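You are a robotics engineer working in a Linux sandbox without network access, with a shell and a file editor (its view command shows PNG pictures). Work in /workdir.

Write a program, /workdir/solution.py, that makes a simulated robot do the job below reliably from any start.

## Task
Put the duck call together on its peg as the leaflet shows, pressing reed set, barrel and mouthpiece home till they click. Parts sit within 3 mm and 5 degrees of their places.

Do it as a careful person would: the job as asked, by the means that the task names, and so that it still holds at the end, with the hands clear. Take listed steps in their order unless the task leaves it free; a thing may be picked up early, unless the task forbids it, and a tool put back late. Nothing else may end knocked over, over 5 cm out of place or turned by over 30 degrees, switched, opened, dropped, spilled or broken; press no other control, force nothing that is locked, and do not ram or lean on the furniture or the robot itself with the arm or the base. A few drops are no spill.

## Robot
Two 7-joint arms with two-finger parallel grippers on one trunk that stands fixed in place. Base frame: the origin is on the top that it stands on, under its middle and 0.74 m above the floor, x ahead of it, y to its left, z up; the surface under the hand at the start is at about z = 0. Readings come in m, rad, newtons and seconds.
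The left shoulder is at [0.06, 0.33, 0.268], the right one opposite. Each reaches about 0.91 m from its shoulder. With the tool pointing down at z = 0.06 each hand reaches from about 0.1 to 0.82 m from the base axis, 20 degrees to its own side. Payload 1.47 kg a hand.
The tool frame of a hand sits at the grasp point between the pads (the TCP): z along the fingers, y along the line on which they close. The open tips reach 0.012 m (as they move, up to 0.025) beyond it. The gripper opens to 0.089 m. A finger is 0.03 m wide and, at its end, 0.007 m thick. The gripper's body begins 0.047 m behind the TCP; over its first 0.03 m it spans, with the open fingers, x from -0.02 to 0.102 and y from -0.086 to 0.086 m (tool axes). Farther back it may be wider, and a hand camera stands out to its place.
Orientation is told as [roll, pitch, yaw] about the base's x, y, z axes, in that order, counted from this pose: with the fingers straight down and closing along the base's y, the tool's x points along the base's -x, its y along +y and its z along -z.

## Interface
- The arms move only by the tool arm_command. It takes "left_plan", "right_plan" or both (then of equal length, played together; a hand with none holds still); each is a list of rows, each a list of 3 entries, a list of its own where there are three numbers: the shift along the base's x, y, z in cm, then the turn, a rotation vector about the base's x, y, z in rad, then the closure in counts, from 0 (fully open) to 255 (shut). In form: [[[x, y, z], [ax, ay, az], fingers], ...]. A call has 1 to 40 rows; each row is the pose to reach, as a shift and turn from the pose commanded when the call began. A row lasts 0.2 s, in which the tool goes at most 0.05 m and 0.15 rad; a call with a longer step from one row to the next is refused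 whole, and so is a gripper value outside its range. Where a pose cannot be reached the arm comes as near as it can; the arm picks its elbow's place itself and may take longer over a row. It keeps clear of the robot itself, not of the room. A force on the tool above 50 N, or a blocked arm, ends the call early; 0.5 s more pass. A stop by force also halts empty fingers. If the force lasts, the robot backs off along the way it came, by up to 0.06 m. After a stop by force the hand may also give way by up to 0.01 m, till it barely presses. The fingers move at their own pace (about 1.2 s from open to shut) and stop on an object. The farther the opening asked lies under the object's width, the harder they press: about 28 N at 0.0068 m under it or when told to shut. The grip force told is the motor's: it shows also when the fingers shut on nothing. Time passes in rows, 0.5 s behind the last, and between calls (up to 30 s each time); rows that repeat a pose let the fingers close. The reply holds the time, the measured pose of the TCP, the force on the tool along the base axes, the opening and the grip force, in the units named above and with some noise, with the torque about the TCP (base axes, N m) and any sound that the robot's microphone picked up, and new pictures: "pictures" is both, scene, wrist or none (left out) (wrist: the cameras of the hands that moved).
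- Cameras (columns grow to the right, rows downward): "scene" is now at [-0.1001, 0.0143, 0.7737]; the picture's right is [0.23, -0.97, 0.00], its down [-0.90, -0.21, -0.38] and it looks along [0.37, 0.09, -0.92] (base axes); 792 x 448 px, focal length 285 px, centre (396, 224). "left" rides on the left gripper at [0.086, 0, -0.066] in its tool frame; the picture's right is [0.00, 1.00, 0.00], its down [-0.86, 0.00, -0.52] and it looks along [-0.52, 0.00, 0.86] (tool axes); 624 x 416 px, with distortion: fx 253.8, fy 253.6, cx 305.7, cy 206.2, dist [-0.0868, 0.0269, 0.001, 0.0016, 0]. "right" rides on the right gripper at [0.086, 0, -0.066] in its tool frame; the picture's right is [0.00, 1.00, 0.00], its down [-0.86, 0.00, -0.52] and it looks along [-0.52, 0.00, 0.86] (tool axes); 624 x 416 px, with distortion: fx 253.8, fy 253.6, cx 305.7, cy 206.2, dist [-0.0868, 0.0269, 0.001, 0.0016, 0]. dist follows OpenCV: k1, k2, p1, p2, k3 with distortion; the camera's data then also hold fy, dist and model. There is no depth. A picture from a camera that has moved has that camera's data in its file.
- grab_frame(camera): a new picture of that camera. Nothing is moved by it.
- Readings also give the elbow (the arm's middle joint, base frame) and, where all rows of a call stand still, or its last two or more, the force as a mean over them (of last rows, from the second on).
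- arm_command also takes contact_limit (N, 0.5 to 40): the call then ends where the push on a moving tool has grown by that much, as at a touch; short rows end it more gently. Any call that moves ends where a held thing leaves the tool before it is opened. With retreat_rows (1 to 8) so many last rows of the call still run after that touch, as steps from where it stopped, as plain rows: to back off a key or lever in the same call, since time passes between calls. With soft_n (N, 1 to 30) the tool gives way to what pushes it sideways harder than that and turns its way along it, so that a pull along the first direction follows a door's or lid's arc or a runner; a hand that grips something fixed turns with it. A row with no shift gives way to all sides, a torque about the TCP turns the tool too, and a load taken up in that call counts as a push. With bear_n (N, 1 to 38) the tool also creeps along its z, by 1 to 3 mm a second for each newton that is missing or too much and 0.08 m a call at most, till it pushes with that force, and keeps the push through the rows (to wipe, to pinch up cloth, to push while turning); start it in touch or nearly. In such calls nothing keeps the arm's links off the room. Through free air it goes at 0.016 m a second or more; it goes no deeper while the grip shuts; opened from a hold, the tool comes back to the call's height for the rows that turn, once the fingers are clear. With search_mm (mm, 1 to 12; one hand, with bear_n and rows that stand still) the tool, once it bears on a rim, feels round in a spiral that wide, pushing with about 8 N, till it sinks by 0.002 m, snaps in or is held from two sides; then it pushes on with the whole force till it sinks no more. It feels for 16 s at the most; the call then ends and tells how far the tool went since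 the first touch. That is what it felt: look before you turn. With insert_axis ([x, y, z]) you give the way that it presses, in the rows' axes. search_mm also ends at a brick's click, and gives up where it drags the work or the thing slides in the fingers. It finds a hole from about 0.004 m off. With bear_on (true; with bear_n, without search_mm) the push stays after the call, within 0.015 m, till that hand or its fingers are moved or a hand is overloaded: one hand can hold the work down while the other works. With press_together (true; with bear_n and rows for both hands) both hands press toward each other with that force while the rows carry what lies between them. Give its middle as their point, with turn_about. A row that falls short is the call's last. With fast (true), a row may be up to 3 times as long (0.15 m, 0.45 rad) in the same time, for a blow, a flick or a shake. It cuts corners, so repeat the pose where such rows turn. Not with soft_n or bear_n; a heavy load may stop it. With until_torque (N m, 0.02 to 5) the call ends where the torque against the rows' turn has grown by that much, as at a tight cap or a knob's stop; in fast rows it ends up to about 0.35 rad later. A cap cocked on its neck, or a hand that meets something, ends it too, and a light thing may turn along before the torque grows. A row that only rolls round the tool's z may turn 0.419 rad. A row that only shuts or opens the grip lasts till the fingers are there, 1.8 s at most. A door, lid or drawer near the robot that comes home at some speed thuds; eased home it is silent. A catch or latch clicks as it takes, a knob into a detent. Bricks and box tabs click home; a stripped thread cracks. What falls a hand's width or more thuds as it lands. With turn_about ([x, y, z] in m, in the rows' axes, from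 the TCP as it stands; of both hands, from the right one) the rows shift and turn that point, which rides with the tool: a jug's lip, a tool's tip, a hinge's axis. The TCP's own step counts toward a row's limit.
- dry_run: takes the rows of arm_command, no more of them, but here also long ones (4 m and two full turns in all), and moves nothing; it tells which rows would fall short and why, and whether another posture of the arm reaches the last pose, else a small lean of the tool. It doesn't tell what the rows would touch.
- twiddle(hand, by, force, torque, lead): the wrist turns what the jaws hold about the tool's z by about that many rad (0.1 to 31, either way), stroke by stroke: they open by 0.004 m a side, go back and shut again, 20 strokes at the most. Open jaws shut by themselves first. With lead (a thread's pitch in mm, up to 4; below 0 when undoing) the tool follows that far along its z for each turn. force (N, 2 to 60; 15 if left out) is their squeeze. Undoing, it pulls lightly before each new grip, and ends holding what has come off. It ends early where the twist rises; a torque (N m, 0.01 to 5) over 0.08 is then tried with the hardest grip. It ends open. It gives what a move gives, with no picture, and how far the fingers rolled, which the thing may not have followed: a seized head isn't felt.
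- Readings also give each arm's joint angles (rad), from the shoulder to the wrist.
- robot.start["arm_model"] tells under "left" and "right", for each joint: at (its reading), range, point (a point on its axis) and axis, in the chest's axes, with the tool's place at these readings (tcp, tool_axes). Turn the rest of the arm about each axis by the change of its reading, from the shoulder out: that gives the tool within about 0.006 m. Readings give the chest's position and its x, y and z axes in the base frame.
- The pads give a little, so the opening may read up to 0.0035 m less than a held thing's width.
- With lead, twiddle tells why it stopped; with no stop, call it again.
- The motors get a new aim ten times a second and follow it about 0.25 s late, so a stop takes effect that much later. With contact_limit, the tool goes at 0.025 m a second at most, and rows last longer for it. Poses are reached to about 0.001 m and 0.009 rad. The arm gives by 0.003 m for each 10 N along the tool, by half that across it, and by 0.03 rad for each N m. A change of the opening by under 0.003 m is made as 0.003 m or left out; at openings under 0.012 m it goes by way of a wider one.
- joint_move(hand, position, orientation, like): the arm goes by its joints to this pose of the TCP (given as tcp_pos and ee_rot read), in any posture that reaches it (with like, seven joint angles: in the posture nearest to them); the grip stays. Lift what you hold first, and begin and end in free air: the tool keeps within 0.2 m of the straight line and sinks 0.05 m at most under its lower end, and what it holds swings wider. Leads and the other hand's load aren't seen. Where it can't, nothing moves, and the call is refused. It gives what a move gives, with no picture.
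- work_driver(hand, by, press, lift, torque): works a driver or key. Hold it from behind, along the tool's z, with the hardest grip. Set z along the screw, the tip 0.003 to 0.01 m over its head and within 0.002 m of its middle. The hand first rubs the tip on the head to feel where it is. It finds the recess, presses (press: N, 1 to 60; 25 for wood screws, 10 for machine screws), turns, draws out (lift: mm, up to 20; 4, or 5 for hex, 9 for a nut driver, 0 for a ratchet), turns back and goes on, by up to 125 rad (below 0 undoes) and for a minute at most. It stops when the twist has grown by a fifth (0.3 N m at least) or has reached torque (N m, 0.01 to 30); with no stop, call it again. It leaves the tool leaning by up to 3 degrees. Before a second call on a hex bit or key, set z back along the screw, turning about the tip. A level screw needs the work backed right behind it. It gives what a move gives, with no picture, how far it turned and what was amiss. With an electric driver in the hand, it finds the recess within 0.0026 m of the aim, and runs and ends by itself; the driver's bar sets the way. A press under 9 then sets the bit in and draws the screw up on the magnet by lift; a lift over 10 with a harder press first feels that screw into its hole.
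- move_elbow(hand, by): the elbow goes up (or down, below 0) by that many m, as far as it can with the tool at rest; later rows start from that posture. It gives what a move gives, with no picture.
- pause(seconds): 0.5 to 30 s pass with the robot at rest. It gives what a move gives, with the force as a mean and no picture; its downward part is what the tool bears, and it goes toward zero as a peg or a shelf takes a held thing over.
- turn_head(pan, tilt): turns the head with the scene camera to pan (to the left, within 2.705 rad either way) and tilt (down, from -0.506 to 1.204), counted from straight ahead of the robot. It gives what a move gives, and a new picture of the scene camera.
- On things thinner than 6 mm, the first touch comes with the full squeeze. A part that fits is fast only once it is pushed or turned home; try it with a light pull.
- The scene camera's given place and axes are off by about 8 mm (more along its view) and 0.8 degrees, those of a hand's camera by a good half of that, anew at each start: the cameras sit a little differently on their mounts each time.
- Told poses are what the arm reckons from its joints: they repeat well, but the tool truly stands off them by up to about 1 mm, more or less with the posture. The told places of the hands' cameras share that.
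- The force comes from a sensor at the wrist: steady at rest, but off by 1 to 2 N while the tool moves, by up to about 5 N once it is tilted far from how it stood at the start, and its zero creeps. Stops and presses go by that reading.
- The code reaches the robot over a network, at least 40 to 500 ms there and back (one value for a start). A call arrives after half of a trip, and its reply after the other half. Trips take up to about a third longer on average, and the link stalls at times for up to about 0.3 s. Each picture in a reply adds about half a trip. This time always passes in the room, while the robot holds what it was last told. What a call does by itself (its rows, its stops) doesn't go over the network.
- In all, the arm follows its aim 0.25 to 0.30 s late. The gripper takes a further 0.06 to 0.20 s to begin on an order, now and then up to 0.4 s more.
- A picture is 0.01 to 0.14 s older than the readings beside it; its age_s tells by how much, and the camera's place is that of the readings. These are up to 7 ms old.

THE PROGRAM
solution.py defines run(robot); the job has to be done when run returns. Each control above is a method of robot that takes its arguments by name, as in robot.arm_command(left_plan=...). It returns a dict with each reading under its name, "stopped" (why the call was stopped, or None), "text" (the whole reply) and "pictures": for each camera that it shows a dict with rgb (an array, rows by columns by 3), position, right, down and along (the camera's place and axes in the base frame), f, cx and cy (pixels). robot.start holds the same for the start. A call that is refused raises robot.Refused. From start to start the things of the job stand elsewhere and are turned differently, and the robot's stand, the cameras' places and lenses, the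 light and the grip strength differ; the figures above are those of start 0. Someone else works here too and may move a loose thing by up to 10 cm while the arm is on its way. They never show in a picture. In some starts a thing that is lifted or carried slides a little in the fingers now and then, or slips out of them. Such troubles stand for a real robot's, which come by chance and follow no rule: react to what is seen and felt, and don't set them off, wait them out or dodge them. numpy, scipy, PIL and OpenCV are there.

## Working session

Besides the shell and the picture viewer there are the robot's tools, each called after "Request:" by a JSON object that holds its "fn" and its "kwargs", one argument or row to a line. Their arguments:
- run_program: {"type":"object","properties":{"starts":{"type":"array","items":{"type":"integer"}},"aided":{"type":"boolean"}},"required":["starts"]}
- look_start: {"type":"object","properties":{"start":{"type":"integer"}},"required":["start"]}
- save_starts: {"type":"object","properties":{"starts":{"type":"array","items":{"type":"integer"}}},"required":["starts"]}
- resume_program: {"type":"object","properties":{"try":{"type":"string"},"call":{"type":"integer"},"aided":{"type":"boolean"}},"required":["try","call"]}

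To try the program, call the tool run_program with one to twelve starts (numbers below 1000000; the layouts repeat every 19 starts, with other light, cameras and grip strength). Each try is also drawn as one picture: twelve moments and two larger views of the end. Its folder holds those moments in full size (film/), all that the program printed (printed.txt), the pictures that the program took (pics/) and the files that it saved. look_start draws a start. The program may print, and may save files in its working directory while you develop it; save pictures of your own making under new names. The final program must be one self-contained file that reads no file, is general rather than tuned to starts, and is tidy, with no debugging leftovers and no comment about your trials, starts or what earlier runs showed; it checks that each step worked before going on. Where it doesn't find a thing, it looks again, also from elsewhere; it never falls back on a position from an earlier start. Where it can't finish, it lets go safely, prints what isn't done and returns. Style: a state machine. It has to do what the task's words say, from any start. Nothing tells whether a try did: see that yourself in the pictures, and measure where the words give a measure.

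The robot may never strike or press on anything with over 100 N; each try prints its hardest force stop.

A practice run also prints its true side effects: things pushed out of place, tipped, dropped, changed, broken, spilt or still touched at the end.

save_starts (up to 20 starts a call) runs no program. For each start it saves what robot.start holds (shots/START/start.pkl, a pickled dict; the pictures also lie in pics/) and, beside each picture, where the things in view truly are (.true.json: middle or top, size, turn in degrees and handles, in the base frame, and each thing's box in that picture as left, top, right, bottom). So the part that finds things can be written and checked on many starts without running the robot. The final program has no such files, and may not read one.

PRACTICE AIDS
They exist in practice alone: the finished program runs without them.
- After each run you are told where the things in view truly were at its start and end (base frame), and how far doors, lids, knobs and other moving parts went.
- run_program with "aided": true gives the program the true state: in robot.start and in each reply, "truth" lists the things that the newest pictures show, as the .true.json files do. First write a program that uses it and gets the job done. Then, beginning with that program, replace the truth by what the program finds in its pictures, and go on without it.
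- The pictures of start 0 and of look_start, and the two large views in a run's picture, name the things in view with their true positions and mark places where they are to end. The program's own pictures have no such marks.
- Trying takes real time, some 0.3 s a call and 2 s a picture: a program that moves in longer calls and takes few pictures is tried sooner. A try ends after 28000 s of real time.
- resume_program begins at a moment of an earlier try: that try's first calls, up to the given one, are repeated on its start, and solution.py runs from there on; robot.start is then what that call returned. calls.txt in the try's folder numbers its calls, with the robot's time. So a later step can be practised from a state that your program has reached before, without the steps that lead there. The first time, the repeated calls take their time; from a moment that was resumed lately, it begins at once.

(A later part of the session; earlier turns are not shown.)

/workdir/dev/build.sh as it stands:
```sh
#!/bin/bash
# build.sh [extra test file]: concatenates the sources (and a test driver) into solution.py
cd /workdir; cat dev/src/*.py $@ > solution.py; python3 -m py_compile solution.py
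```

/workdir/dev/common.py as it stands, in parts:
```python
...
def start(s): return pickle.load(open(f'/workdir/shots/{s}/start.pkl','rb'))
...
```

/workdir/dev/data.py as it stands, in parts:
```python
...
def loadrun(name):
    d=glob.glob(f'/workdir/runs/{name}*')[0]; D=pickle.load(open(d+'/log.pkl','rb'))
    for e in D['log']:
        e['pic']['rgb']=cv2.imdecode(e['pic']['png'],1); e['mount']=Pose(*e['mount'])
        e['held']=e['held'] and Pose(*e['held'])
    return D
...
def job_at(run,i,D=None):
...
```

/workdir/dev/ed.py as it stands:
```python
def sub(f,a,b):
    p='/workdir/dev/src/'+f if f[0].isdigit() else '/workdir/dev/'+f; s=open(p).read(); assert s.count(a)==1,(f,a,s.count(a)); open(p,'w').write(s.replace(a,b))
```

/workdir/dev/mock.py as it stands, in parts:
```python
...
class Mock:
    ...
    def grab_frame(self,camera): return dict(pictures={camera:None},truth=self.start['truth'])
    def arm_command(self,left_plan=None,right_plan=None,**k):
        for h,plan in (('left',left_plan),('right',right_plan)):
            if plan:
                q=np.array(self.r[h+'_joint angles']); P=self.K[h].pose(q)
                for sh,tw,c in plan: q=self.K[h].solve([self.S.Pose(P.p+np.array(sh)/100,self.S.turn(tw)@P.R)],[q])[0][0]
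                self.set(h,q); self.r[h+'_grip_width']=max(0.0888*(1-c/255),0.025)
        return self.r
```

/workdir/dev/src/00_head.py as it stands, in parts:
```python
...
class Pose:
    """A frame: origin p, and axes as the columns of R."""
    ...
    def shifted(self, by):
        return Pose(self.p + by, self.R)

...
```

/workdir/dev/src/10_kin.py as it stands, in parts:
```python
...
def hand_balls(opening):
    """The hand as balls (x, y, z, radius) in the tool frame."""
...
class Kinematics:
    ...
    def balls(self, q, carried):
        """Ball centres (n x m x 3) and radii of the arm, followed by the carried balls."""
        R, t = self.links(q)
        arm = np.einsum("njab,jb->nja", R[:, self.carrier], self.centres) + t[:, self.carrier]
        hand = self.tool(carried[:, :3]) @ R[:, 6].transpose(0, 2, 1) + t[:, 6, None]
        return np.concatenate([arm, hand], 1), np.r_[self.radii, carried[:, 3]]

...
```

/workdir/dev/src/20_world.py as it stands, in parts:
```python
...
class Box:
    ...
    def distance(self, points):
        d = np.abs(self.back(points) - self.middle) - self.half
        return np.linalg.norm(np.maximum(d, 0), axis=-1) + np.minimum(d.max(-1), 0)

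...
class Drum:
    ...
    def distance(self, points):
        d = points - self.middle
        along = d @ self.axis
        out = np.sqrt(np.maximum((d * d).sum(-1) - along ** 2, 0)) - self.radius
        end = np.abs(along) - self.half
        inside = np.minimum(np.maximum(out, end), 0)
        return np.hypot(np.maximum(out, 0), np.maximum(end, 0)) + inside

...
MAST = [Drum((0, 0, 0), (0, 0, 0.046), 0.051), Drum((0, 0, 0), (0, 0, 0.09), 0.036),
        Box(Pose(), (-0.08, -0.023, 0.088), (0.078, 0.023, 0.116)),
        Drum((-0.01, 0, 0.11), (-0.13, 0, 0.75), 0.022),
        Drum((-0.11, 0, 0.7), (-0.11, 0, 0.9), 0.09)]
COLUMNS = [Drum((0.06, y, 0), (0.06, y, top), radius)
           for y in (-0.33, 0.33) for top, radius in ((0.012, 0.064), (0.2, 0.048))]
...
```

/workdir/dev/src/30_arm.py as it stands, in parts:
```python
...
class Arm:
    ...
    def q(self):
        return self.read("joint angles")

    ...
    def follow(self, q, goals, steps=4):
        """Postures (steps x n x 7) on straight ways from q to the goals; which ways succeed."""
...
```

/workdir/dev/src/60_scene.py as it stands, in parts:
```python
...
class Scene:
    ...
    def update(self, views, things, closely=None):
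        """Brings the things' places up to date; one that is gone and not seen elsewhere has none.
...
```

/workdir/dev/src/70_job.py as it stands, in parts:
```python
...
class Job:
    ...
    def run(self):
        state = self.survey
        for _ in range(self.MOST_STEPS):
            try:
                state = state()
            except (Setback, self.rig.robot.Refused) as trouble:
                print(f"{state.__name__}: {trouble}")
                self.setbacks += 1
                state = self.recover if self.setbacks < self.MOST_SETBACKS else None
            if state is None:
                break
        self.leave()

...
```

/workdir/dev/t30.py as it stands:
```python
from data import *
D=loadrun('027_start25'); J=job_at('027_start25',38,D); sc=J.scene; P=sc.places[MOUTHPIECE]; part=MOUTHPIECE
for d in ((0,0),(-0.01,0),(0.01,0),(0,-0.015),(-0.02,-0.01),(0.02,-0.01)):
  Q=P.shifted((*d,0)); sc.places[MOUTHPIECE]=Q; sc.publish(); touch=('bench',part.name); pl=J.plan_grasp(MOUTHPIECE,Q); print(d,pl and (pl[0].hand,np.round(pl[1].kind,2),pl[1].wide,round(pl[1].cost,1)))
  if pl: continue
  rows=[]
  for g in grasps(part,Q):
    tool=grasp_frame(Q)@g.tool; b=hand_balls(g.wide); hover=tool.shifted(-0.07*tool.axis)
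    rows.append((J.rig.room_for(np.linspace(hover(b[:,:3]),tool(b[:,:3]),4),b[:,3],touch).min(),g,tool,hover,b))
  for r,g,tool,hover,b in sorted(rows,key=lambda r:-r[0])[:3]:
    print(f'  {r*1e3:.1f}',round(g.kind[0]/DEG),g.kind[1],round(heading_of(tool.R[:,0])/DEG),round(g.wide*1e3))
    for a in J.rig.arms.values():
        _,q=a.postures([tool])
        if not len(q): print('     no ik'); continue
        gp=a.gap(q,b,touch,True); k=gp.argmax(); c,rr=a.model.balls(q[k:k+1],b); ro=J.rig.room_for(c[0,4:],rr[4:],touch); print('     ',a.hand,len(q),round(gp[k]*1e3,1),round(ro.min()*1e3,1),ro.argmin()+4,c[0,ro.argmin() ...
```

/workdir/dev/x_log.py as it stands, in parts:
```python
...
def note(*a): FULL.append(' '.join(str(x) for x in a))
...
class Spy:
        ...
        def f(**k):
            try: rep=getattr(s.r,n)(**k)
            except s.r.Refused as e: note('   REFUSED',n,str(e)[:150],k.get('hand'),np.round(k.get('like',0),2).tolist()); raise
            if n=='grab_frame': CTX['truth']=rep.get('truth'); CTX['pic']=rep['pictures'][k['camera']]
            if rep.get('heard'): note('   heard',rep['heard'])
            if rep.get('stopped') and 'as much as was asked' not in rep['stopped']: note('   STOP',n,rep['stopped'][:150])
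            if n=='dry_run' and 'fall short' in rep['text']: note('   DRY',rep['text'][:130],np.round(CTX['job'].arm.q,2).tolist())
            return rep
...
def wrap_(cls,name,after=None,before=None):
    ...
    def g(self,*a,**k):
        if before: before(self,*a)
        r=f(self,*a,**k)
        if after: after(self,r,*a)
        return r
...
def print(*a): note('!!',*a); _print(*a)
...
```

```bash
cd /workdir/dev && python3 - <<'E'
from ed import sub
sub('70_job.py','''            except (Setback, self.rig.robot.Refused) as trouble:
                print(f"{state.__name__}: {trouble}")
''','''            except Exception as trouble:    # a setback, a refused call, or data that make no sense
                print(f"{state.__name__}: {trouble}")
''')
sub('x_log.py','''        r=f(self,*a,**k)
''','''        try: r=f(self,*a,**k)
        except Setback: raise
        except Exception:
            import traceback; note('!! EXC',traceback.format_exc()); raise
''')
E
cd /workdir; sh dev/build.sh dev/x_log.py; cd dev; python3 t30.py | head -5
```

```text
(0, 0) ('right', array([0.84, 1.  ]), np.float64(0.0404), np.float64(5.2))
(-0.01, 0) ('right', array([0.84, 1.  ]), np.float64(0.0544), np.float64(4.2))
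(0.01, 0) ('right', array([1.05, 1.  ]), np.float64(0.0404), np.float64(6.2))
(0, -0.015) ('left', array([ 0.63, -1.  ]), np.float64(0.0544), np.float64(3.1))
(-0.02, -0.01) ('right', array([ 0.63, -1.  ]), np.float64(0.0404), np.float64(4.1))
```

Request:
{"fn": "run_program", "kwargs": {
  "starts": [101,102,103,104,105,106,107,108,109,110,111,112],
  "aided": true
}}

```text
start 101: the program ran to its end; ended at 790 s after 545 calls; force stops 0; side effects: none; picture: runs/029_start101/film.png
truly, at the start (base frame, m): call insert middle [0.161, 0.129, 0.032], turned 133.0 degrees; brass band middle [0.215, -0.111, 0.006], turned 164.0 degrees; reed set middle [0.058, 0.088, 0.008], turned 156.0 degrees; call barrel middle [0.271, 0.252, 0.016], turned -89.0 degrees; mouthpiece middle [0.118, 0.017, 0.014], turned 110.0 degrees; leaflet middle [0.458, -0.018, 0.133], turned -78.0 degrees; leaflet middle [0.489, 0.61, 0.133], turned -90.0 degrees; pump cover middle [0.22, 0.61, 0.139], turned -90.0 degrees
truly, at the end (base frame, m): call insert middle [0.2, 0.01, 0.05], turned 19.0 degrees; brass band middle [0.199, 0.009, 0.12], turned 152.0 degrees; reed set middle [0.2, 0.01, 0.096], turned -90.0 degrees; call barrel middle [0.2, 0.01, 0.1], turned -136.0 degrees; mouthpiece middle [0.2, 0.01, 0.14], turned 112.0 degrees; pump cover middle [0.22, 0.61, 0.139], turned -90.0 degrees; leaflet middle [0.489, 0.61, 0.133], turned -90.0 degrees; leaflet middle [0.14, -0.761, 0.133], turned 0.0 degrees; scrap tray middle [0.27, 0.81, 0.011], turned -90.0 degrees
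The duck call is together.

start 102: the program ran to its end; ended at 928 s after 645 calls; force stops 0; side effects: none; picture: runs/029_start102/film.png
truly, at the start (base frame, m): call insert middle [0.152, -0.013, 0.032], turned 42.0 degrees; brass band middle [0.069, -0.077, 0.006], turned -145.0 degrees; reed set middle [0.294, -0.123, 0.008], turned -128.0 degrees; call barrel middle [0.379, -0.072, 0.016], turned -144.0 degrees; mouthpiece middle [0.193, -0.149, 0.014], turned -16.0 degrees; leaflet middle [0.558, -0.064, 0.133], turned -84.0 degrees
truly, at the end (base frame, m): call insert middle [0.25, -0.041, 0.05], turned 20.0 degrees; brass band middle [0.249, -0.041, 0.12], turned -111.0 degrees; call barrel middle [0.25, -0.041, 0.1], turned -144.0 degrees; mouthpiece middle [0.25, -0.041, 0.14], turned 7.0 degrees; pump cover middle [0.27, 0.56, 0.139], turned -90.0 degrees; leaflet middle [0.19, -0.811, 0.133], turned 0.0 degrees; scrap tray middle [0.32, 0.76, 0.011], turned -90.0 degrees; leaflet middle [0.539, 0.56, 0.133], turned -90.0 degrees
carry: a move was stopped: stopped (left hand): the held thing left the tool; the commanded pose is now the measured one
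check: the insert is not on the stack
carry: a move was stopped: stopped (right hand): the held thing left the tool; the commanded pose is now the measured one
pick: a move was stopped: stopped in row 4 (left hand): the held thing left the tool; the commanded pose is now the measured one
carry: a move was stopped: stopped (left hand): the held thing left the tool; the commanded pose is now the measured one
The duck call is together.

start 103: the program ran to its end; ended at 736 s after 550 calls; force stops 0; side effects: none; picture: runs/029_start103/film.png
truly, at the start (base frame, m): call insert middle [0.23, -0.199, 0.032], turned 112.0 degrees; brass band middle [0.079, -0.099, 0.006], turned -151.0 degrees; reed set middle [0.172, -0.087, 0.008], turned 47.0 degrees; call barrel middle [0.157, 0.086, 0.016], turned 50.0 degrees; mouthpiece middle [0.317, 0.001, 0.014], turned -19.0 degrees; leaflet middle [0.553, 0.041, 0.133], turned -87.0 degrees
truly, at the end (base frame, m): call insert middle [0.25, -0.04, 0.05], turned -5.0 degrees; brass band middle [0.25, -0.041, 0.12], turned -141.0 degrees; call barrel middle [0.25, -0.04, 0.1], turned -146.0 degrees; mouthpiece middle [0.25, -0.04, 0.14], turned -37.0 degrees; pump cover middle [0.27, 0.56, 0.139], turned -90.0 degrees; leaflet middle [0.19, -0.811, 0.133], turned 0.0 degrees; scrap tray middle [0.32, 0.76, 0.011], turned -90.0 degrees; leaflet middle [0.539, 0.56, 0.133], turned -90.0 degrees
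The duck call is together.

start 104: the program ran to its end; ended at 738 s after 485 calls; force stops 0; side effects: none; picture: runs/029_start104/film.png
truly, at the start (base frame, m): call insert middle [0.326, -0.07, 0.032], turned -104.0 degrees; brass band middle [0.216, -0.331, 0.006], turned -81.0 degrees; reed set middle [0.173, -0.101, 0.008], turned 49.0 degrees; call barrel middle [0.22, -0.212, 0.016], turned 13.0 degrees; mouthpiece middle [0.269, 0.043, 0.014], turned 77.0 degrees; leaflet middle [0.49, -0.014, 0.133], turned -90.0 degrees
truly, at the end (base frame, m): call insert middle [0.25, -0.09, 0.05], turned -70.0 degrees; brass band middle [0.25, -0.09, 0.12], turned -53.0 degrees; call barrel middle [0.25, -0.09, 0.1], turned -11.0 degrees; mouthpiece middle [0.25, -0.09, 0.14], turned 59.0 degrees; pump cover middle [0.27, 0.51, 0.139], turned -90.0 degrees; leaflet middle [0.19, -0.861, 0.133], turned 0.0 degrees; scrap tray middle [0.32, 0.71, 0.011], turned -90.0 degrees; leaflet middle [0.539, 0.51, 0.133], turned -90.0 degrees
The duck call is together.

start 105: the program ran to its end; ended at 749 s after 558 calls; force stops 0; side effects: none; picture: runs/029_start105/film.png
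truly, at the start (base frame, m): call insert middle [0.312, -0.106, 0.032], turned -176.0 degrees; brass band middle [0.229, -0.083, 0.006], turned 86.0 degrees; reed set middle [0.188, -0.018, 0.008], turned -35.0 degrees; call barrel middle [0.213, 0.173, 0.016], turned 89.0 degrees; mouthpiece middle [0.08, 0.124, 0.014], turned 71.0 degrees; leaflet middle [0.541, -0.008, 0.133], turned -81.0 degrees; new impeller middle [0.23, 0.44, 0.012], turned -90.0 degrees
truly, at the end (base frame, m): call insert middle [0.25, 0.01, 0.05], turned 80.0 degrees; brass band middle [0.25, 0.01, 0.12], turned 118.0 degrees; call barrel middle [0.25, 0.01, 0.1], turned -45.0 degrees; mouthpiece middle [0.25, 0.01, 0.14], turned 42.0 degrees; pump cover middle [0.27, 0.61, 0.139], turned -90.0 degrees; leaflet middle [0.19, -0.761, 0.133], turned 0.0 degrees; leaflet middle [0.539, 0.61, 0.133], turned -90.0 degrees; scrap tray middle [0.32, 0.81, 0.011], turned -90.0 degrees
pick: a move was stopped: stopped in row 13 (left hand): the force on the tool changed by as much as was asked; the commanded pose now lies on the row's line, as far along as the tool got
The duck call is together.

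start 106: the program ran to its end; ended at 1796 s after 1298 calls; force stops 0; side effects: none; picture: runs/029_start106/film.png
truly, at the start (base frame, m): call insert middle [0.176, 0.201, 0.032], turned -162.0 degrees; brass band middle [0.126, -0.01, 0.006], turned -96.0 degrees; reed set middle [0.212, 0.024, 0.008], turned -103.0 degrees; call barrel middle [0.31, -0.21, 0.016], turned 130.0 degrees; mouthpiece middle [0.204, -0.108, 0.014], turned -167.0 degrees; leaflet middle [0.496, -0.02, 0.133], turned -84.0 degrees; new impeller middle [0.23, 0.39, 0.012], turned -90.0 degrees
truly, at the end (base frame, m): call insert middle [0.249, -0.04, 0.051], turned 159.0 degrees; brass band middle [0.126, -0.01, 0.006], turned -96.0 degrees; reed set middle [0.212, 0.024, 0.008], turned -103.0 degrees; call barrel middle [0.31, -0.21, 0.016], turned 130.0 degrees; mouthpiece middle [0.204, -0.108, 0.014], turned -167.0 degrees; pump cover middle [0.27, 0.56, 0.139], turned -90.0 degrees; leaflet middle [0.19, -0.811, 0.133], turned 0.0 degrees; scrap tray middle [0.32, 0.76, 0.011], turned -90.0 degrees; leaflet middle [0.539, 0.56, 0.133], turned -90.0 degrees
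inspect: no way to take the reed set was found
inspect: no way to take the reed set was found
inspect: no way to take the reed set was found
Not done: the reed set is not home; the barrel is not home; the band is not home; the mouthpiece is not home; the reed set is not turned as on the leaflet

start 107: the program ran to its end; ended at 894 s after 674 calls; force stops 0; side effects: none; picture: runs/029_start107/film.png
truly, at the start (base frame, m): call insert middle [0.296, -0.187, 0.032], turned 161.0 degrees; brass band middle [0.225, -0.172, 0.006], turned -158.0 degrees; reed set middle [0.09, 0.034, 0.008], turned -64.0 degrees; call barrel middle [0.119, -0.046, 0.016], turned 62.0 degrees; mouthpiece middle [0.259, 0.042, 0.014], turned 170.0 degrees; leaflet middle [0.523, -0.162, 0.133], turned -106.0 degrees
truly, at the end (base frame, m): call insert middle [0.25, -0.04, 0.05], turned -131.0 degrees; brass band middle [0.25, -0.039, 0.12], turned -159.0 degrees; call barrel middle [0.25, -0.04, 0.1], turned 106.0 degrees; mouthpiece middle [0.25, -0.04, 0.14], turned 160.0 degrees; pump cover middle [0.27, 0.56, 0.139], turned -90.0 degrees; leaflet middle [0.19, -0.811, 0.133], turned 0.0 degrees; scrap tray middle [0.32, 0.76, 0.011], turned -90.0 degrees; leaflet middle [0.539, 0.56, 0.133], turned -90.0 degrees
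The duck call is together.

start 108: the program ran to its end; ended at 1420 s after 849 calls; force stops 0; side effects: none; picture: runs/029_start108/film.png
truly, at the start (base frame, m): call insert middle [0.192, 0.087, 0.032], turned 149.0 degrees; brass band middle [0.032, 0.143, 0.006], turned 52.0 degrees; reed set middle [0.267, -0.016, 0.008], turned 59.0 degrees; call barrel middle [0.153, 0.197, 0.016], turned -167.0 degrees; mouthpiece middle [0.217, 0.286, 0.014], turned -108.0 degrees; leaflet middle [0.501, 0.123, 0.133], turned -101.0 degrees; pump cover middle [0.27, 0.76, 0.139], turned -90.0 degrees; new impeller middle [0.23, 0.59, 0.012], turned -90.0 degrees; leaflet middle [0.539, 0.76, 0.133], turned -90.0 degrees
truly, at the end (base frame, m): call insert middle [0.25, 0.16, 0.05], turned 82.0 degrees; brass band middle [0.25, 0.16, 0.12], turned 33.0 degrees; reed set middle [0.25, 0.16, 0.096], turned -89.0 degrees; call barrel middle [0.25, 0.16, 0.1], turned -166.0 degrees; mouthpiece middle [0.25, 0.16, 0.14], turned -123.0 degrees; pump cover middle [0.27, 0.76, 0.139], turned -90.0 degrees; leaflet middle [0.539, 0.76, 0.133], turned -90.0 degrees; leaflet middle [0.19, -0.611, 0.133], turned 0.0 degrees; new impeller middle [0.23, 0.59, 0.012], turned -90.0 degrees; scrap tray middle [0.32, 0.96, 0.011], turned -90.0 degrees
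The duck call is together.

start 109: the program ran to its end; ended at 854 s after 480 calls; force stops 0; side effects: none; picture: runs/029_start109/film.png
truly, at the start (base frame, m): call insert middle [0.308, 0.113, 0.032], turned 119.0 degrees; brass band middle [0.379, -0.025, 0.006], turned -174.0 degrees; reed set middle [0.201, 0.104, 0.008], turned -102.0 degrees; call barrel middle [0.236, -0.175, 0.016], turned -103.0 degrees; mouthpiece middle [0.101, 0.038, 0.014], turned 167.0 degrees; leaflet middle [0.563, -0.075, 0.133], turned -89.0 degrees; new impeller middle [0.23, 0.34, 0.012], turned -90.0 degrees; pump cover middle [0.27, 0.51, 0.139], turned -90.0 degrees; leaflet middle [0.539, 0.51, 0.133], turned -90.0 degrees
truly, at the end (base frame, m): call insert middle [0.25, -0.09, 0.051], turned 167.0 degrees; brass band middle [0.379, -0.025, 0.006], turned -174.0 degrees; reed set middle [0.25, -0.09, 0.096], turned -90.0 degrees; call barrel middle [0.236, -0.175, 0.016], turned -103.0 degrees; mouthpiece middle [0.101, 0.038, 0.014], turned 167.0 degrees; pump cover middle [0.27, 0.51, 0.139], turned -90.0 degrees; scrap tray middle [0.32, 0.71, 0.011], turned -90.0 degrees; leaflet middle [0.19, -0.861, 0.133], turned 0.0 degrees; leaflet middle [0.539, 0.51, 0.133], turned -90.0 degrees
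topped in row 14 (left hand): the force on the tool changed by as much as was asked; the commanded pose now lies on the row's line, as far along as the tool got
pick: a move was stopped: stopped in row 14 (left hand): the force on the tool changed by as much as was asked; the commanded pose now lies on the row's line, as far along as the tool got
pick: a move was stopped: stopped in row 14 (left hand): the force on the tool changed by as much as was asked; the commanded pose now lies on the row's line, as far along as the tool got
pick: a move was stopped: stopped in row 14 (left hand): the force on the tool changed by as much as was asked; the commanded pose now lies on the row's line, as far along as the tool got
pick: a move was stopped: stopped in row 14 (left hand): the force on the tool changed by as much as was asked; the commanded pose now lies on the row's line, as far along as the tool got
pick: a move was stopped: stopped in row 14 (left hand): the force on the tool changed by as much as was asked; the commanded pose now lies on the row's line, as far along as the tool got
pick: a move was stopped: stopped in row 14 (left hand): the force on the tool changed by as much as was asked; the commanded pose now lies on the row's line, as far along as the tool got
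pick: a move was stopped: stopped in row 14 (left hand): the force on the tool changed by as much as was asked; the commanded pose now lies on the row's line, as far along as the tool got
pick: a move was stopped: stopped in row 14 (left hand): the force on the tool changed by as much as was asked; the commanded pose now lies on the row's line, as far along as the tool got
pick: a move was stopped: stopped in row 14 (left hand): the force on the tool changed by as much as was asked; the commanded pose now lies on the row's line, as far along as the tool got
pick: a move was stopped: stopped in row 14 (left hand): the force on the tool changed by as much as was asked; the commanded pose now lies on the row's line, as far along as the tool got
pick: a move was stopped: stopped in row 14 (left hand): the force on the tool changed by as much as was asked; the commanded pose now lies on the row's line, as far along as the tool got
pick: a move was stopped: stopped in row 14 (left hand): the force on the tool changed by as much as was asked; the commanded pose now lies on the row's line, as far along as the tool got
Not done: the barrel is not home; the band is not home; the mouthpiece is not home

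start 110: the program ran to its end; ended at 747 s after 517 calls; force stops 0; side effects: none; picture: runs/029_start110/film.png
truly, at the start (base frame, m): call insert middle [0.193, -0.098, 0.032], turned -137.0 degrees; brass band middle [0.293, -0.187, 0.006], turned -122.0 degrees; reed set middle [0.316, -0.059, 0.008], turned -18.0 degrees; call barrel middle [0.201, 0.124, 0.016], turned 174.0 degrees; mouthpiece middle [0.264, 0.139, 0.014], turned -42.0 degrees; leaflet middle [0.533, -0.172, 0.133], turned -98.0 degrees
truly, at the end (base frame, m): call insert middle [0.25, -0.04, 0.05], turned -15.0 degrees; brass band middle [0.251, -0.039, 0.12], turned -125.0 degrees; reed set middle [0.25, -0.04, 0.096], turned -91.0 degrees; call barrel middle [0.25, -0.04, 0.1], turned 48.0 degrees; mouthpiece middle [0.25, -0.04, 0.14], turned -63.0 degrees; pump cover middle [0.27, 0.56, 0.139], turned -90.0 degrees; leaflet middle [0.19, -0.811, 0.133], turned 0.0 degrees; scrap tray middle [0.32, 0.76, 0.011], turned -90.0 degrees; leaflet middle [0.539, 0.56, 0.133], turned -90.0 degrees
The duck call is together.

start 111: the program ran to its end; ended at 617 s after 469 calls; force stops 0; side effects: none; picture: runs/029_start111/film.png
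truly, at the start (base frame, m): call insert middle [0.172, -0.041, 0.032], turned -26.0 degrees; brass band middle [0.127, 0.202, 0.006], turned -2.0 degrees; reed set middle [0.271, -0.051, 0.008], turned -171.0 degrees; call barrel middle [0.018, 0.147, 0.016], turned -33.0 degrees; mouthpiece middle [0.237, 0.153, 0.014], turned -101.0 degrees; leaflet middle [0.536, -0.053, 0.133], turned -94.0 degrees; leaflet middle [0.539, 0.66, 0.133], turned -90.0 degrees
truly, at the end (base frame, m): call insert middle [0.25, 0.06, 0.05], turned -75.0 degrees; brass band middle [0.249, 0.06, 0.12], turned -4.0 degrees; reed set middle [0.25, 0.06, 0.096], turned -91.0 degrees; call barrel middle [0.25, 0.06, 0.1], turned 76.0 degrees; mouthpiece middle [0.25, 0.06, 0.14], turned -115.0 degrees; pump cover middle [0.27, 0.66, 0.139], turned -90.0 degrees; leaflet middle [0.19, -0.711, 0.133], turned 0.0 degrees; leaflet middle [0.539, 0.66, 0.133], turned -90.0 degrees; scrap tray middle [0.32, 0.86, 0.011], turned -90.0 degrees; new impeller middle [0.23, 0.49, 0.012], turned -90.0 degrees
The duck call is together.

start 112: the program ran to its end; ended at 722 s after 495 calls; force stops 0; side effects: none; picture: runs/029_start112/film.png
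truly, at the start (base frame, m): call insert middle [0.097, -0.042, 0.032], turned 31.0 degrees; brass band middle [0.212, -0.195, 0.006], turned 162.0 degrees; reed set middle [0.219, 0.026, 0.008], turned 68.0 degrees; call barrel middle [0.092, 0.108, 0.016], turned 30.0 degrees; mouthpiece middle [0.185, 0.197, 0.014], turned -32.0 degrees; leaflet middle [0.461, 0.051, 0.133], turned -75.0 degrees
truly, at the end (base frame, m): call insert middle [0.15, 0.01, 0.05], turned 63.0 degrees; brass band middle [0.15, 0.01, 0.12], turned 147.0 degrees; call barrel middle [0.15, 0.01, 0.1], turned -133.0 degrees; mouthpiece middle [0.15, 0.01, 0.14], turned -32.0 degrees; leaflet middle [0.439, 0.61, 0.133], turned -90.0 degrees; leaflet middle [0.09, -0.761, 0.133], turned 0.0 degrees
The duck call is together.
```

```bash
cd /workdir; grep -v "nudge\|push" runs/029_start106/full.txt | cut -c1-250 | sed -n 1,70p
```

```text
[0s cpu0] survey insert left
   pic 0
   pic 1
   pic 2
   pic 3
   pic 4
   pic 5
   update peg  [250.1 -39.6   9. ] z1.0  | sock [309.4  90.6  10. ] z1.0 
   update inse [175. 201.  31.] z1.0 d[-1.   0.4 -0.5] 0deg | reed [210.  22.   8.] z0.0 d[-1.7 -2.1 -0.2] 8deg | barr [ 310. -209.   16.] z-0.0 d[-0.4  0.8  0.2] 0deg | band [126. -10.   6.] z1.0 d[-0.   0.2 -0. ] 0deg | mout [ 204. -108.   14.] z1.
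[54s cpu21] sight_peg insert right
   pic 6
   pic 7
   pic 8
   pic 9
   update peg  [249.7 -39.8   9. ] z1.0  | sock [310.4  90.5  10. ] z1.0  | reed [211.  22.   8.] z0.0 d[-1.2 -1.6 -0.2] 7deg | barr [ 310. -209.   16.] z-0.0 d[0.  0.7 0.2] 0deg | band [126.  -9.   6.] z1.0 d[ 0.2  0.7 -0. ] 0deg | mout [ 204. -108.
[107s cpu22] seek insert left
[107s cpu22] approach insert left
   pic 10
   update inse [176. 201.  32.] z1.0 d[-0.3  0.1 -0.5] 0deg | reed [214.  22.   8.] z0.0 d[ 1.6 -2.  -0.2] 2deg | band [126.  -9.   6.] z1.0 d[ 0.3  1.5 -0. ] 0deg | mout [ 204. -106.   14.] z1.0 d[ 0.   2.3 -0. ] 0deg
   grasp (0, 1) wide 51 cost 0.0
[124s cpu26] pick insert right
   pic 11
[139s cpu26] carry insert right
   pic 12 held err d[-0.7  0.4 -0.4] 0deg w 29.5
[150s cpu26] fit_on insert right
[182s cpu26] check insert right
   pic 13
   on stack [-0.3  0.4 -1.1] tilt 2.3 yaw -7.6 0.68 d[-0.1 -0.6 -1.6] 2deg [([0.249, -0.04, 0.051], 159.0, 0)]
[186s cpu26] seek reed set right
[186s cpu26] approach reed set right
   pic 14
   update reed [403. 181.   8.] z0.0 d[190.7 156.9  -0.2] 146deg | band [126. -10.   6.] z1.0 d[ 0.4  0.3 -0. ] 0deg | mout [ 204. -107.   14.] z1.0 d[ 0.   0.7 -0. ] 0deg
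[193s cpu28] approach reed set right
[193s cpu29] inspect reed set right
   pic 15
   pic 16
   pic 17
   pic 18
   update reed [448. 427.   8.] z0.0 d[236.4 403.1  -0.2] 103deg | band [126.  -9.   6.] z1.0 d[-0.2  1.4 -0. ] 0deg
!! inspect: no way to take the reed set was found
[233s cpu34] recover reed set left
[242s cpu34] seek reed set left
   pic 19
   update reed [ 429. -224.    8.] z-0.0 d[ 217.3 -247.5   -0.2] 131deg | barr [ 309. -211.   16.] z-0.0 d[-1.  -0.5  0.2] 0deg | band [125. -10.   6.] z1.0 d[-1.2 -0.2 -0. ] 0deg | mout [ 203. -109.   14.] z1.0 d[-1.2 -0.7 -0. ] 0deg
[252s cpu35] approach reed set left
   pic 20
   update reed ?
[264s cpu37] seek reed set left
   pic 21
   update reed [-59. 624.   8.] z-0.0 d[-270.8  599.5   -0.2] 127deg | barr [ 309. -210.   16.] z-0.0 d[-1.  -0.4  0.2] 0deg | band [125. -10.   6.] z1.0 d[-1.4 -0.3 -0. ] 0deg | mout [ 203. -108.   14.] z1.0 d[-1.3 -0.5 -0. ] 0deg
[274s cpu38] approach reed set left
   pic 22
   update reed ?
[288s cpu41] seek reed set left
   pic 23
   update reed [451. 604.   8.] z0.0 d[238.6 579.9  -0.2] 103deg | barr [ 309. -210.   16.] z-0.0 d[-0.9  0.1  0.2] 0deg | band [125. -10.   6.] z1.0 d[-0.9  0.2 -0. ] 0deg | mout [ 203. -108.   14.] z1.0 d[-0.8 -0.1 -0. ] 0deg
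[299s cpu42] approach reed set left
[299s cpu42] inspect reed set left
   pic 24
   pic 25
   pic 26
   update reed [448. 386.   8.] z-0.0 d[236.3 362.5  -0.2] 75deg
[321s cpu47] seek reed set left
[321s cpu47] approach reed set left
   pic 27
   update reed ?
[332s cpu48] seek reed set left
   pic 28
   update barr [ 309. -210.   16.] z-0.0 d[-0.9  0.   0.2] 0deg | band [125. -10.   6.] z1.0 d[-0.9  0.4 -0. ] 0deg | mout [ 203. -108.   14.] z1.0 d[-0.9 -0.  -0. ] 0deg
   pic 29
```

```bash
cd /workdir && grep -v "nudge\|push" runs/029_start109/full.txt | cut -c1-250 | sed -n 14,85p
```

```text
   pic 9
   update peg  [249.6 -89.7   9. ] z1.0  | sock [310.4  40.8  10. ] z1.0  | reed [201. 105.   8.] z-0.0 d[-0.4  0.8 -0.2] 5deg | barr [ 236. -175.   16.] z-0.0 d[-0.1 -0.1  0.2] 1deg | band [379. -24.   6.] z1.0 d[ 0.1  0.7 -0. ] 0deg | mout [102.  3
[128s cpu24] seek insert left
[128s cpu24] approach insert left
   pic 10
   update inse [307. 113.  32.] z1.0 d[-0.7  0.2 -0.5] 0deg | reed [201. 105.   8.] z-0.0 d[-0.1  1.2 -0.2] 2deg | barr [ 236. -172.   16.] z-0.0 d[0.3 2.5 0.2] 3deg | mout [102.  39.  14.] z1.0 d[ 1.2  1.2 -0. ] 0deg
   grasp (0, 1) wide 51 cost 0.0
[138s cpu27] pick insert left
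   pic 11
[154s cpu27] carry insert left
   pic 12 held err d[-1.  -0.7  0.5] 0deg w 30.0
[170s cpu27] fit_on insert left
[206s cpu27] check insert left
   pic 13
   on stack [0.2 1.  1.1] tilt 0.3 yaw -3.4 0.71 d[-0.2  2.2  0.6] 0deg [([0.25, -0.091, 0.051], 79.0, 0)]
[211s cpu28] seek reed set left
[211s cpu28] approach reed set left
   pic 14
   update reed [201. 105.   8.] z0.0 d[-0.5  1.  -0.2] 0deg | mout [101.  39.  14.] z1.0 d[ 0.4  0.6 -0. ] 0deg
   grasp (80, 1) wide 38 cost 0.0
[228s cpu32] pick reed set right
   pic 15
[243s cpu32] carry reed set right
   pic 16 held err d[ 0.2  0.1 -0.2] 0deg w 15.6
[259s cpu32] fit_on reed set right
   heard snap
[298s cpu32] check reed set right
   pic 17
   on stack [ 0.3  0.1 -1. ] tilt 0.7 yaw 90.1 0.6 d[ 0.1  0.5 -0.7] 1deg [([0.25, -0.09, 0.096], -179.0, 0)]
[305s cpu33] align barrel right
   pic 18
   pic 19
   on stack [ 0.2 -0.2  0.1] tilt 0.7 yaw 91.3 0.58 d[ 0.1 -0.   0.4] 1deg [([0.25, -0.09, 0.096], -179.0, 0)]
[340s cpu34] align barrel right
   pic 20
   pic 21
   on stack [ 0.1  0.2 -1.5] tilt 0.3 yaw 179.9 0.6 d[-0.3  0.6 -1.2] 0deg [([0.25, -0.09, 0.096], -90.0, 0)]
[349s cpu34] seek barrel right
[349s cpu34] approach barrel right
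   pic 22
   update barr [ 236. -175.   16.] z-0.0 d[ 0.  -0.3  0.2] 0deg | band [379. -25.   6.] z1.0 d[-0.3  0.3 -0. ] 0deg
[366s cpu37] approach barrel left
   pic 23
   update barr [ 236. -175.   16.] z-0.0 d[-0.1  0.2  0.2] 0deg | band [379. -24.   6.] z1.0 d[-0.2  0.8 -0. ] 0deg
   grasp (65, -1) wide 40 cost 1.0
[373s cpu39] pick barrel left
!! pick: a move was stopped: stopped in row 14 (left hand): the force on the tool changed by as much as was asked; the commanded pose now lies on the row's line, as far along as the tool got
[378s cpu39] recover barrel left
[384s cpu39] seek barrel left
[384s cpu39] approach barrel left
   pic 24
   update barr [ 236. -175.   16.] z-0.0 d[-0.   0.1  0.2] 0deg | band [379. -25.   6.] z1.0 d[-0.3  0.3 -0. ] 0deg
   grasp (65, -1) wide 40 cost 1.0
[390s cpu41] pick barrel left
!! pick: a move was stopped: stopped in row 2 (left hand): the force on the tool changed by as much as was asked; the commanded pose now lies on the row's line, as far along as the tool got
[396s cpu41] recover barrel left
[402s cpu41] seek barrel left
[402s cpu41] approach barrel left
   pic 25
   update barr [ 236. -175.   16.] z-0.0 d[-0.1 -0.4  0.2] 0deg | band [379. -25.   6.] z1.0 d[-0.4 -0.1 -0. ] 0deg
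   grasp (65, -1) wide 40 cost 1.0
[407s cpu43] pick barrel left
!! pick: a move was stopped: stopped in row 14 (left hand): the force on the tool changed by as much as was asked; the commanded pose now lies on the row's line, as far along as the tool got
[412s cpu43] recover barrel left
[418s cpu43] seek barrel left
[418s cpu43] approach barrel left
   pic 26
   update barr [ 236. -175.   16.] z-0.0 d[ 0.  -0.1  0.2] 0deg | band [379. -25.   6.] z1.0 d[-0.1  0.3 -0. ] 0deg
   grasp (65, -1) wide 40 cost 1.0
[424s cpu45] pick barrel left
!! pick: a move was stopped: stopped in row 14 (left hand): the force on the tool changed by as much as was asked; the commanded pose now lies on the row's line, as far along as the tool got
[428s cpu45] recover barrel left
```

```bash
cd /workdir && grep -n "pick barrel\|stopped in row" runs/029_start109/full.txt | cut -c1-70 | awk 'NR%2==0' | awk '{print $9}' | sort | uniq -c; cat runs/029_start109/calls.txt | sed -n 1,3p | cut -c1-300; grep -n " 37[3-9]\.\| 39[0-6]\." runs/029_start109/calls.txt | cut -c1-260; cat dev/show.py dev/data.py; cd dev; python3 show.py 029_start109 23 22
```

```text
     30 row
1 2.5 s joint_move
2 4.3 s joint_move
3 6.2 s joint_move
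212:212 373.1 s pause
213:213 373.4 s grab_frame
214:214 377.9 s arm_command
222:222 390.0 s grab_frame
223:223 394.1 s arm_command
224:224 395.5 s arm_command
# show.py [z<half>] run idx... [run idx...] : pictures with believed outlines
from data import *
P={p.name:p for p in PARTS+(BLOCK,SOCKET)}; ims=[]; half=None; draw=True
for a in sys.argv[1:]:
    if a[0]=='z': half=int(a[1:]); continue
    if a=='plain': draw=False; continue
    if '_' in a: L=loadrun(a)['log']; run=a; continue
    i=int(a); e=L[i]; v=studied(e); im=(255*(e['pic']['rgb']/255)**0.7).astype(np.uint8); S,o=1,np.zeros(2)
    B={**{k:Pose(*p) for k,p in {**e['places'],**e['stack']}.items()}}
    if e['held']: B[e['part']]=v.tool@e['held']
    if half:
        k='reed set' if e['tag']=='align' else e['part']; S=200/half
        im,o=zoom(e['pic']['rgb'],v.project(B[k](P[k].middle)),half,S)
    for k,p in B.items():
        if draw and v.camera.inverse()(p.p)[2]>0.02:
            try: dots(im,v.project(p(outline(v,P[k],p,6)[0])),S,o)
            except Exception as x: pass
    cv2.putText(im,f"{run} {i} {e['tag']} {e['part']} {e['hand'][0]}",(5,15),0,0.5,(255,255,0)); ims.append(im)
sheet(ims,3 if half else 2)
import sys,glob,pickle,os; sys.path.insert(0,'/workdir/dev')
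for f in sorted(glob.glob('/workdir/dev/src/*.py')): exec(compile(open(f).read(),f,'exec'))
np.set_printoptions(precision=3,suppress=True,linewidth=200)
TN={'insert':'call insert','reed set':'reed set','barrel':'call barrel','band':'brass band','mouthpiece':'mouthpiece'}
def ba_mount(x): return Pose(NOMINAL_MOUNT.p+x[:3]*MM,turn(x[3:6]*DEG)@NOMINAL_MOUNT.R)
def true_pose(part,T):
    t=[t for t in T if t['name']==TN[part.name]]
    if not t: return None
    t=t[0]; a=(t['yaw']-90)*DEG; k=t['tilt']*DEG
    ax=np.array([np.cos(a)*np.sin(k),np.sin(a)*np.sin(k),np.cos(k)])
    if part is REED: ax[:2]*=-1
    R=swing(Z,ax)
    if part is REED and abs(ax[2])<0.5: R=np.c_[unit(Z-ax*ax[2]),np.cross(ax,unit(Z-ax*ax[2])),ax]
    return Pose(np.array(t['centre'])-ax*part.length/2,R)
def load006(s):
    L=pickle.load(open(f'/workdir/runs/006_start{s}/log.pkl','rb')); R=pickle.load(open(f'/workdir/runs/006_start{s}/ba.pkl','rb'))
    for e in L: e['mount']=ba_mount(R[e['hand'],'tcp'])
    return L
def view_of(e,mount=None): return View(e['pic'],Pose(*e['pose']),e['w'],mount or e['mount'])
def dots(im,uv,S,o=(0,0),c=(255,0,255)):
    for q in uv: cv2.circle(im,tuple(np.round((q-o+.5)*S-.5).astype(int).tolist()),1,c,-1)
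def zoom(rgb,c,half,S):
    o=np.round(c).astype(int)-half; o=np.clip(o,-250,[800,600]); im=cv2.copyMakeBorder(rgb,400,400,400,400,cv2.BORDER_CONSTANT)[o[1]+400:o[1]+400+2*half,o[0]+400:o[0]+400+2*half]
    return cv2.resize((255*(np.clip(im,0,255)/255)**0.75).astype(np.uint8),None,fx=S,fy=S,interpolation=cv2.INTER_CUBIC),o
def sheet(ims,cols,path='/workdir/view/a.png'):
    ims=list(ims)+[0*ims[0]]*(-len(ims)%cols); cv2.imwrite(path,np.vstack([np.hstack(ims[i:i+cols]) for i in range(0,len(ims),cols)])[:,:,::-1])
def loadrun(name):
    d=glob.glob(f'/workdir/runs/{name}*')[0]; D=pickle.load(open(d+'/log.pkl','rb'))
    for e in D['log']:
        e['pic']['rgb']=cv2.imdecode(e['pic']['png'],1); e['mount']=Pose(*e['mount'])
        e['held']=e['held'] and Pose(*e['held'])
    return D
def studied(e,mount=None):
    v=view_of(e,mount); v.study(e['way']); return v
ALL={p.name:p for p in PARTS+(BLOCK,SOCKET)}
def job_at(run,i,D=None):
    import mock,types
    D=D or loadrun(run); e=D['log'][i]; S=types.SimpleNamespace(**globals())
    J=Job(mock.Mock(int(run.split('start')[1])%19,S)); sc=J.scene
    sc.room.full=np.unpackbits(D['full'])[:len(sc.room.full)]>0; sc.room.measure()
    sc.places={ALL[k]:Pose(*p) for k,p in e['places'].items()}; sc.stack={ALL[k]:Pose(*p) for k,p in e['stack'].items()}; sc.publish()
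    J.home=[p for p in PARTS[:PARTS.index(ALL[e['part']])]]
    for h,a in J.rig.arms.items(): J.rig.reading=J.rig.robot.set(h,e['q'][h] if 'q' in e else a.parked())
    return J
```

View /workdir/view/a.png

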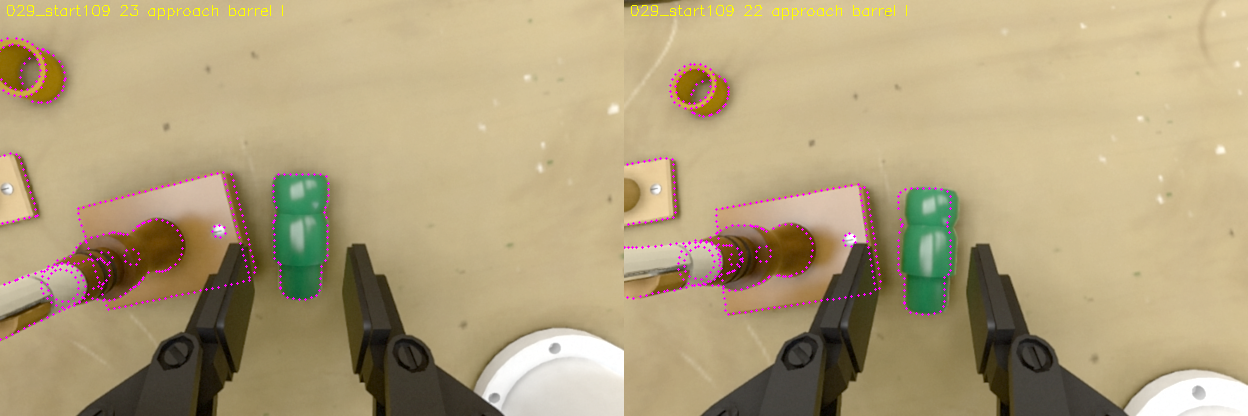

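```bash
cd /workdir/dev && cat > t31.py <<'E'
from data import *
run='029_start109'; D=loadrun(run); J=job_at(run,23,D); sc=J.scene; e=D['log'][23]; a=J.rig.arms[e['hand']]
hover=Pose(*e['pose']); tool=hover.shifted(-0.05*Z); print(tool.p,tool.axis,e['w'],a.q)
way,fine=a.follow(a.q[None],[tool]); q=way[-1]; b=hand_balls(e['w']); c,r=a.model.balls(q,b); c=c[0]
for n,sh in {**J.rig.obstacles,'mast':MAST,'col':COLUMNS}.items():
    d=np.min([s.distance(c[4:]) for s in sh],0)-r[4:]; k=d.argmin()+4; print(n,round(d.min()*1e3,1),k,c[k],r[k])
k=(c[:,2]-r).argmin(); print('table',(c[k,2]-r[k])*1e3)
print(c[:16].round(3))
E
python3 t31.py; ls ../runs/029_start109/film | head -20; sed -n 205,230p ../runs/029_start109/calls.txt
```

```text
[ 0.22  -0.171  0.032] [ 0.42  -0.101 -0.902] 0.0404 [ 1.279  0.321  0.089  2.149 -0.789  0.623  1.772]
peg block 3.7 23 [ 0.22  -0.147  0.016] 0.0045
socket 144.7 38 [ 0.208 -0.115  0.084] 0.021
barrel 2.7 42 [ 0.209 -0.193  0.016] 0.0045
mouthpiece 158.3 38 [ 0.208 -0.115  0.084] 0.021
band 163.3 30 [ 0.245 -0.153  0.018] 0.0045
room 155.8 14 [ 0.108 -0.144  0.273] 0.048
stack 12.3 38 [ 0.208 -0.115  0.084] 0.021
mast 106.5 21 [ 0.109 -0.145  0.154] 0.025
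col 99.5 57 [ 0.184 -0.216  0.084] 0.021
table 3.6203933225677543
[[ 0.06   0.33   0.268]
 [-0.012  0.311  0.268]
 [ 0.001  0.263  0.372]
 [ 0.073  0.281  0.377]
 [ 0.083  0.244  0.458]
 [ 0.103  0.164  0.511]
 [ 0.181  0.181  0.51 ]
 [ 0.201  0.093  0.512]
 [ 0.126  0.059  0.488]
 [ 0.134  0.022  0.429]
 [ 0.141 -0.015  0.37 ]
 [ 0.178 -0.066  0.336]
 [ 0.196 -0.109  0.287]
 [ 0.154 -0.081  0.264]
 [ 0.108 -0.144  0.273]
 [ 0.135 -0.151  0.214]]
00_0s.png
01_28s.png
02_66s.png
03_108s.png
04_144s.png
05_206s.png
06_259s.png
07_361s.png
08_449s.png
09_559s.png
10_771s.png
11_854s.png
205 364.6 s joint_move
206 364.9 s dry_run
207 366.2 s pause
208 366.5 s grab_frame
209 370.1 s arm_command
210 371.5 s joint_move
211 371.8 s dry_run
212 373.1 s pause
213 373.4 s grab_frame
214 377.9 s arm_command
215 380.8 s pause
216 381.1 s dry_run
217 383.9 s arm_command
218 386.9 s arm_command
219 388.0 s joint_move
220 388.4 s dry_run
221 389.7 s pause
222 390.0 s grab_frame
223 394.1 s arm_command
224 395.5 s arm_command
225 398.3 s pause
226 398.7 s dry_run
227 401.7 s arm_command
228 404.6 s arm_command
229 405.6 s joint_move
230 405.9 s dry_run
```

View /workdir/runs/029_start109/film.png

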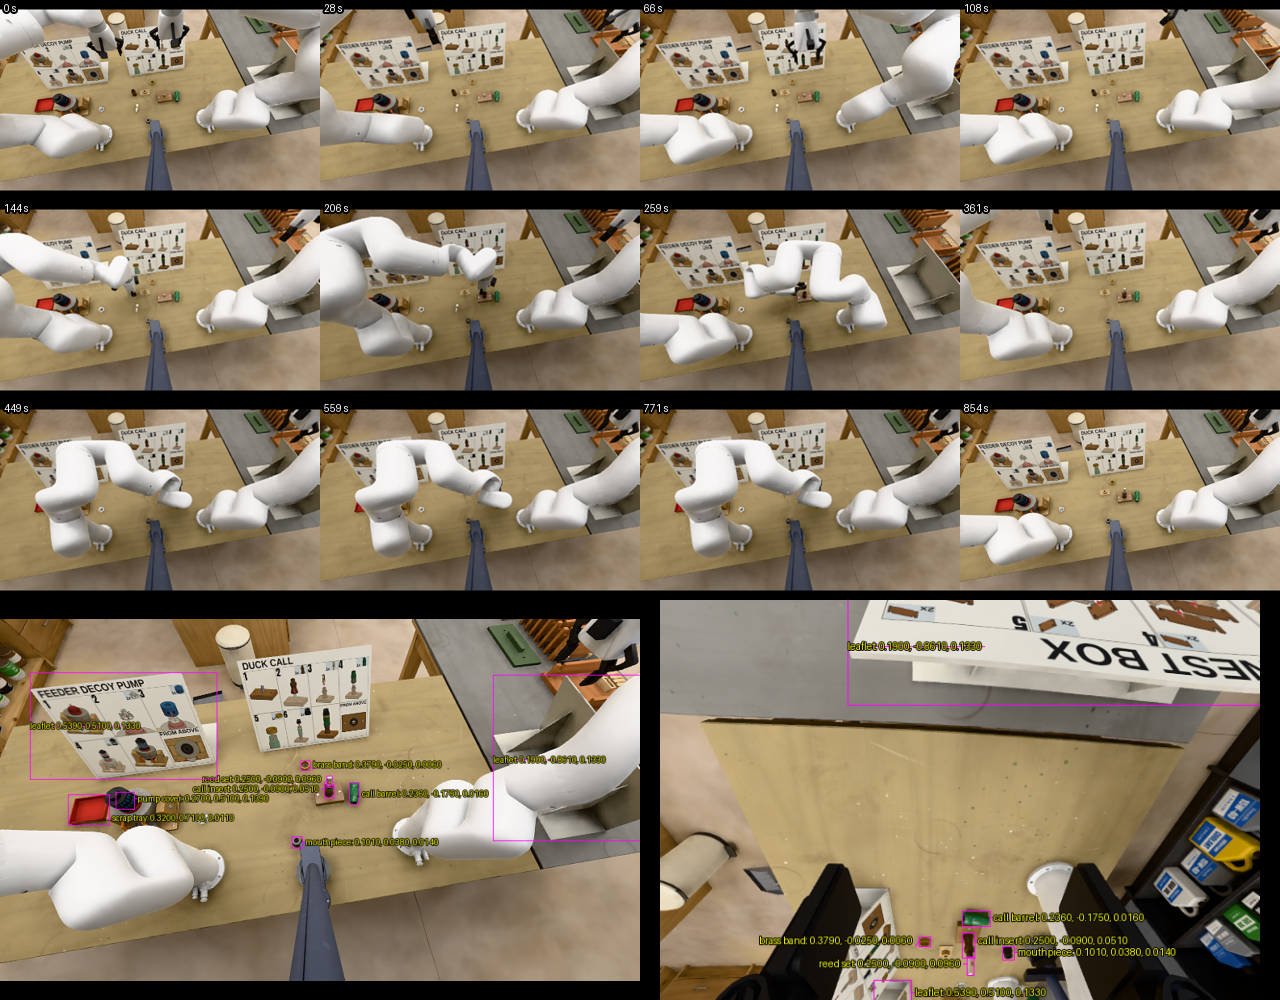

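```bash
cd /workdir && cat > dev/x_probe.py <<'E'


def run(robot):
    np.set_printoptions(precision=1,suppress=True,linewidth=200)
    robot.start.update({k:v for k,v in robot.arm_command(left_plan=[[[0,0,0],[0,0,0],139]]*3,pictures="none").items() if k not in('pictures',)})
    print([k for k in robot.start if 'model' in k or 'chest' in k])
    rd=robot.start; F0=np.array(rd['left_contact_force']); T0=np.array(rd['left_wrist_torque'])
    def go(dz,n,**k):
        r=robot.arm_command(left_plan=[[[0,0,dz*100*(i+1)/n],[0,0,0],139] for i in range(n)]+[[[0,0,dz*100],[0,0,0],139]]*2,pictures="none",**k)
        print(np.array(r['left_tcp_pos'])*1e3,np.array(r['left_contact_force'])-F0,(np.array(r['left_wrist_torque'])-T0)*1e3,bool(r['stopped']))
        return np.linalg.norm(np.array(r['left_contact_force'])-F0)
    go(-0.04,10,contact_limit=5)
    for i in range(13):
        if go(-0.001,1)>9: break
    robot.grab_frame(camera='left'); robot.grab_frame(camera='scene')
    go(0.05,5)
E
sh dev/build.sh dev/x_probe.py
```

```text
(no output)
```

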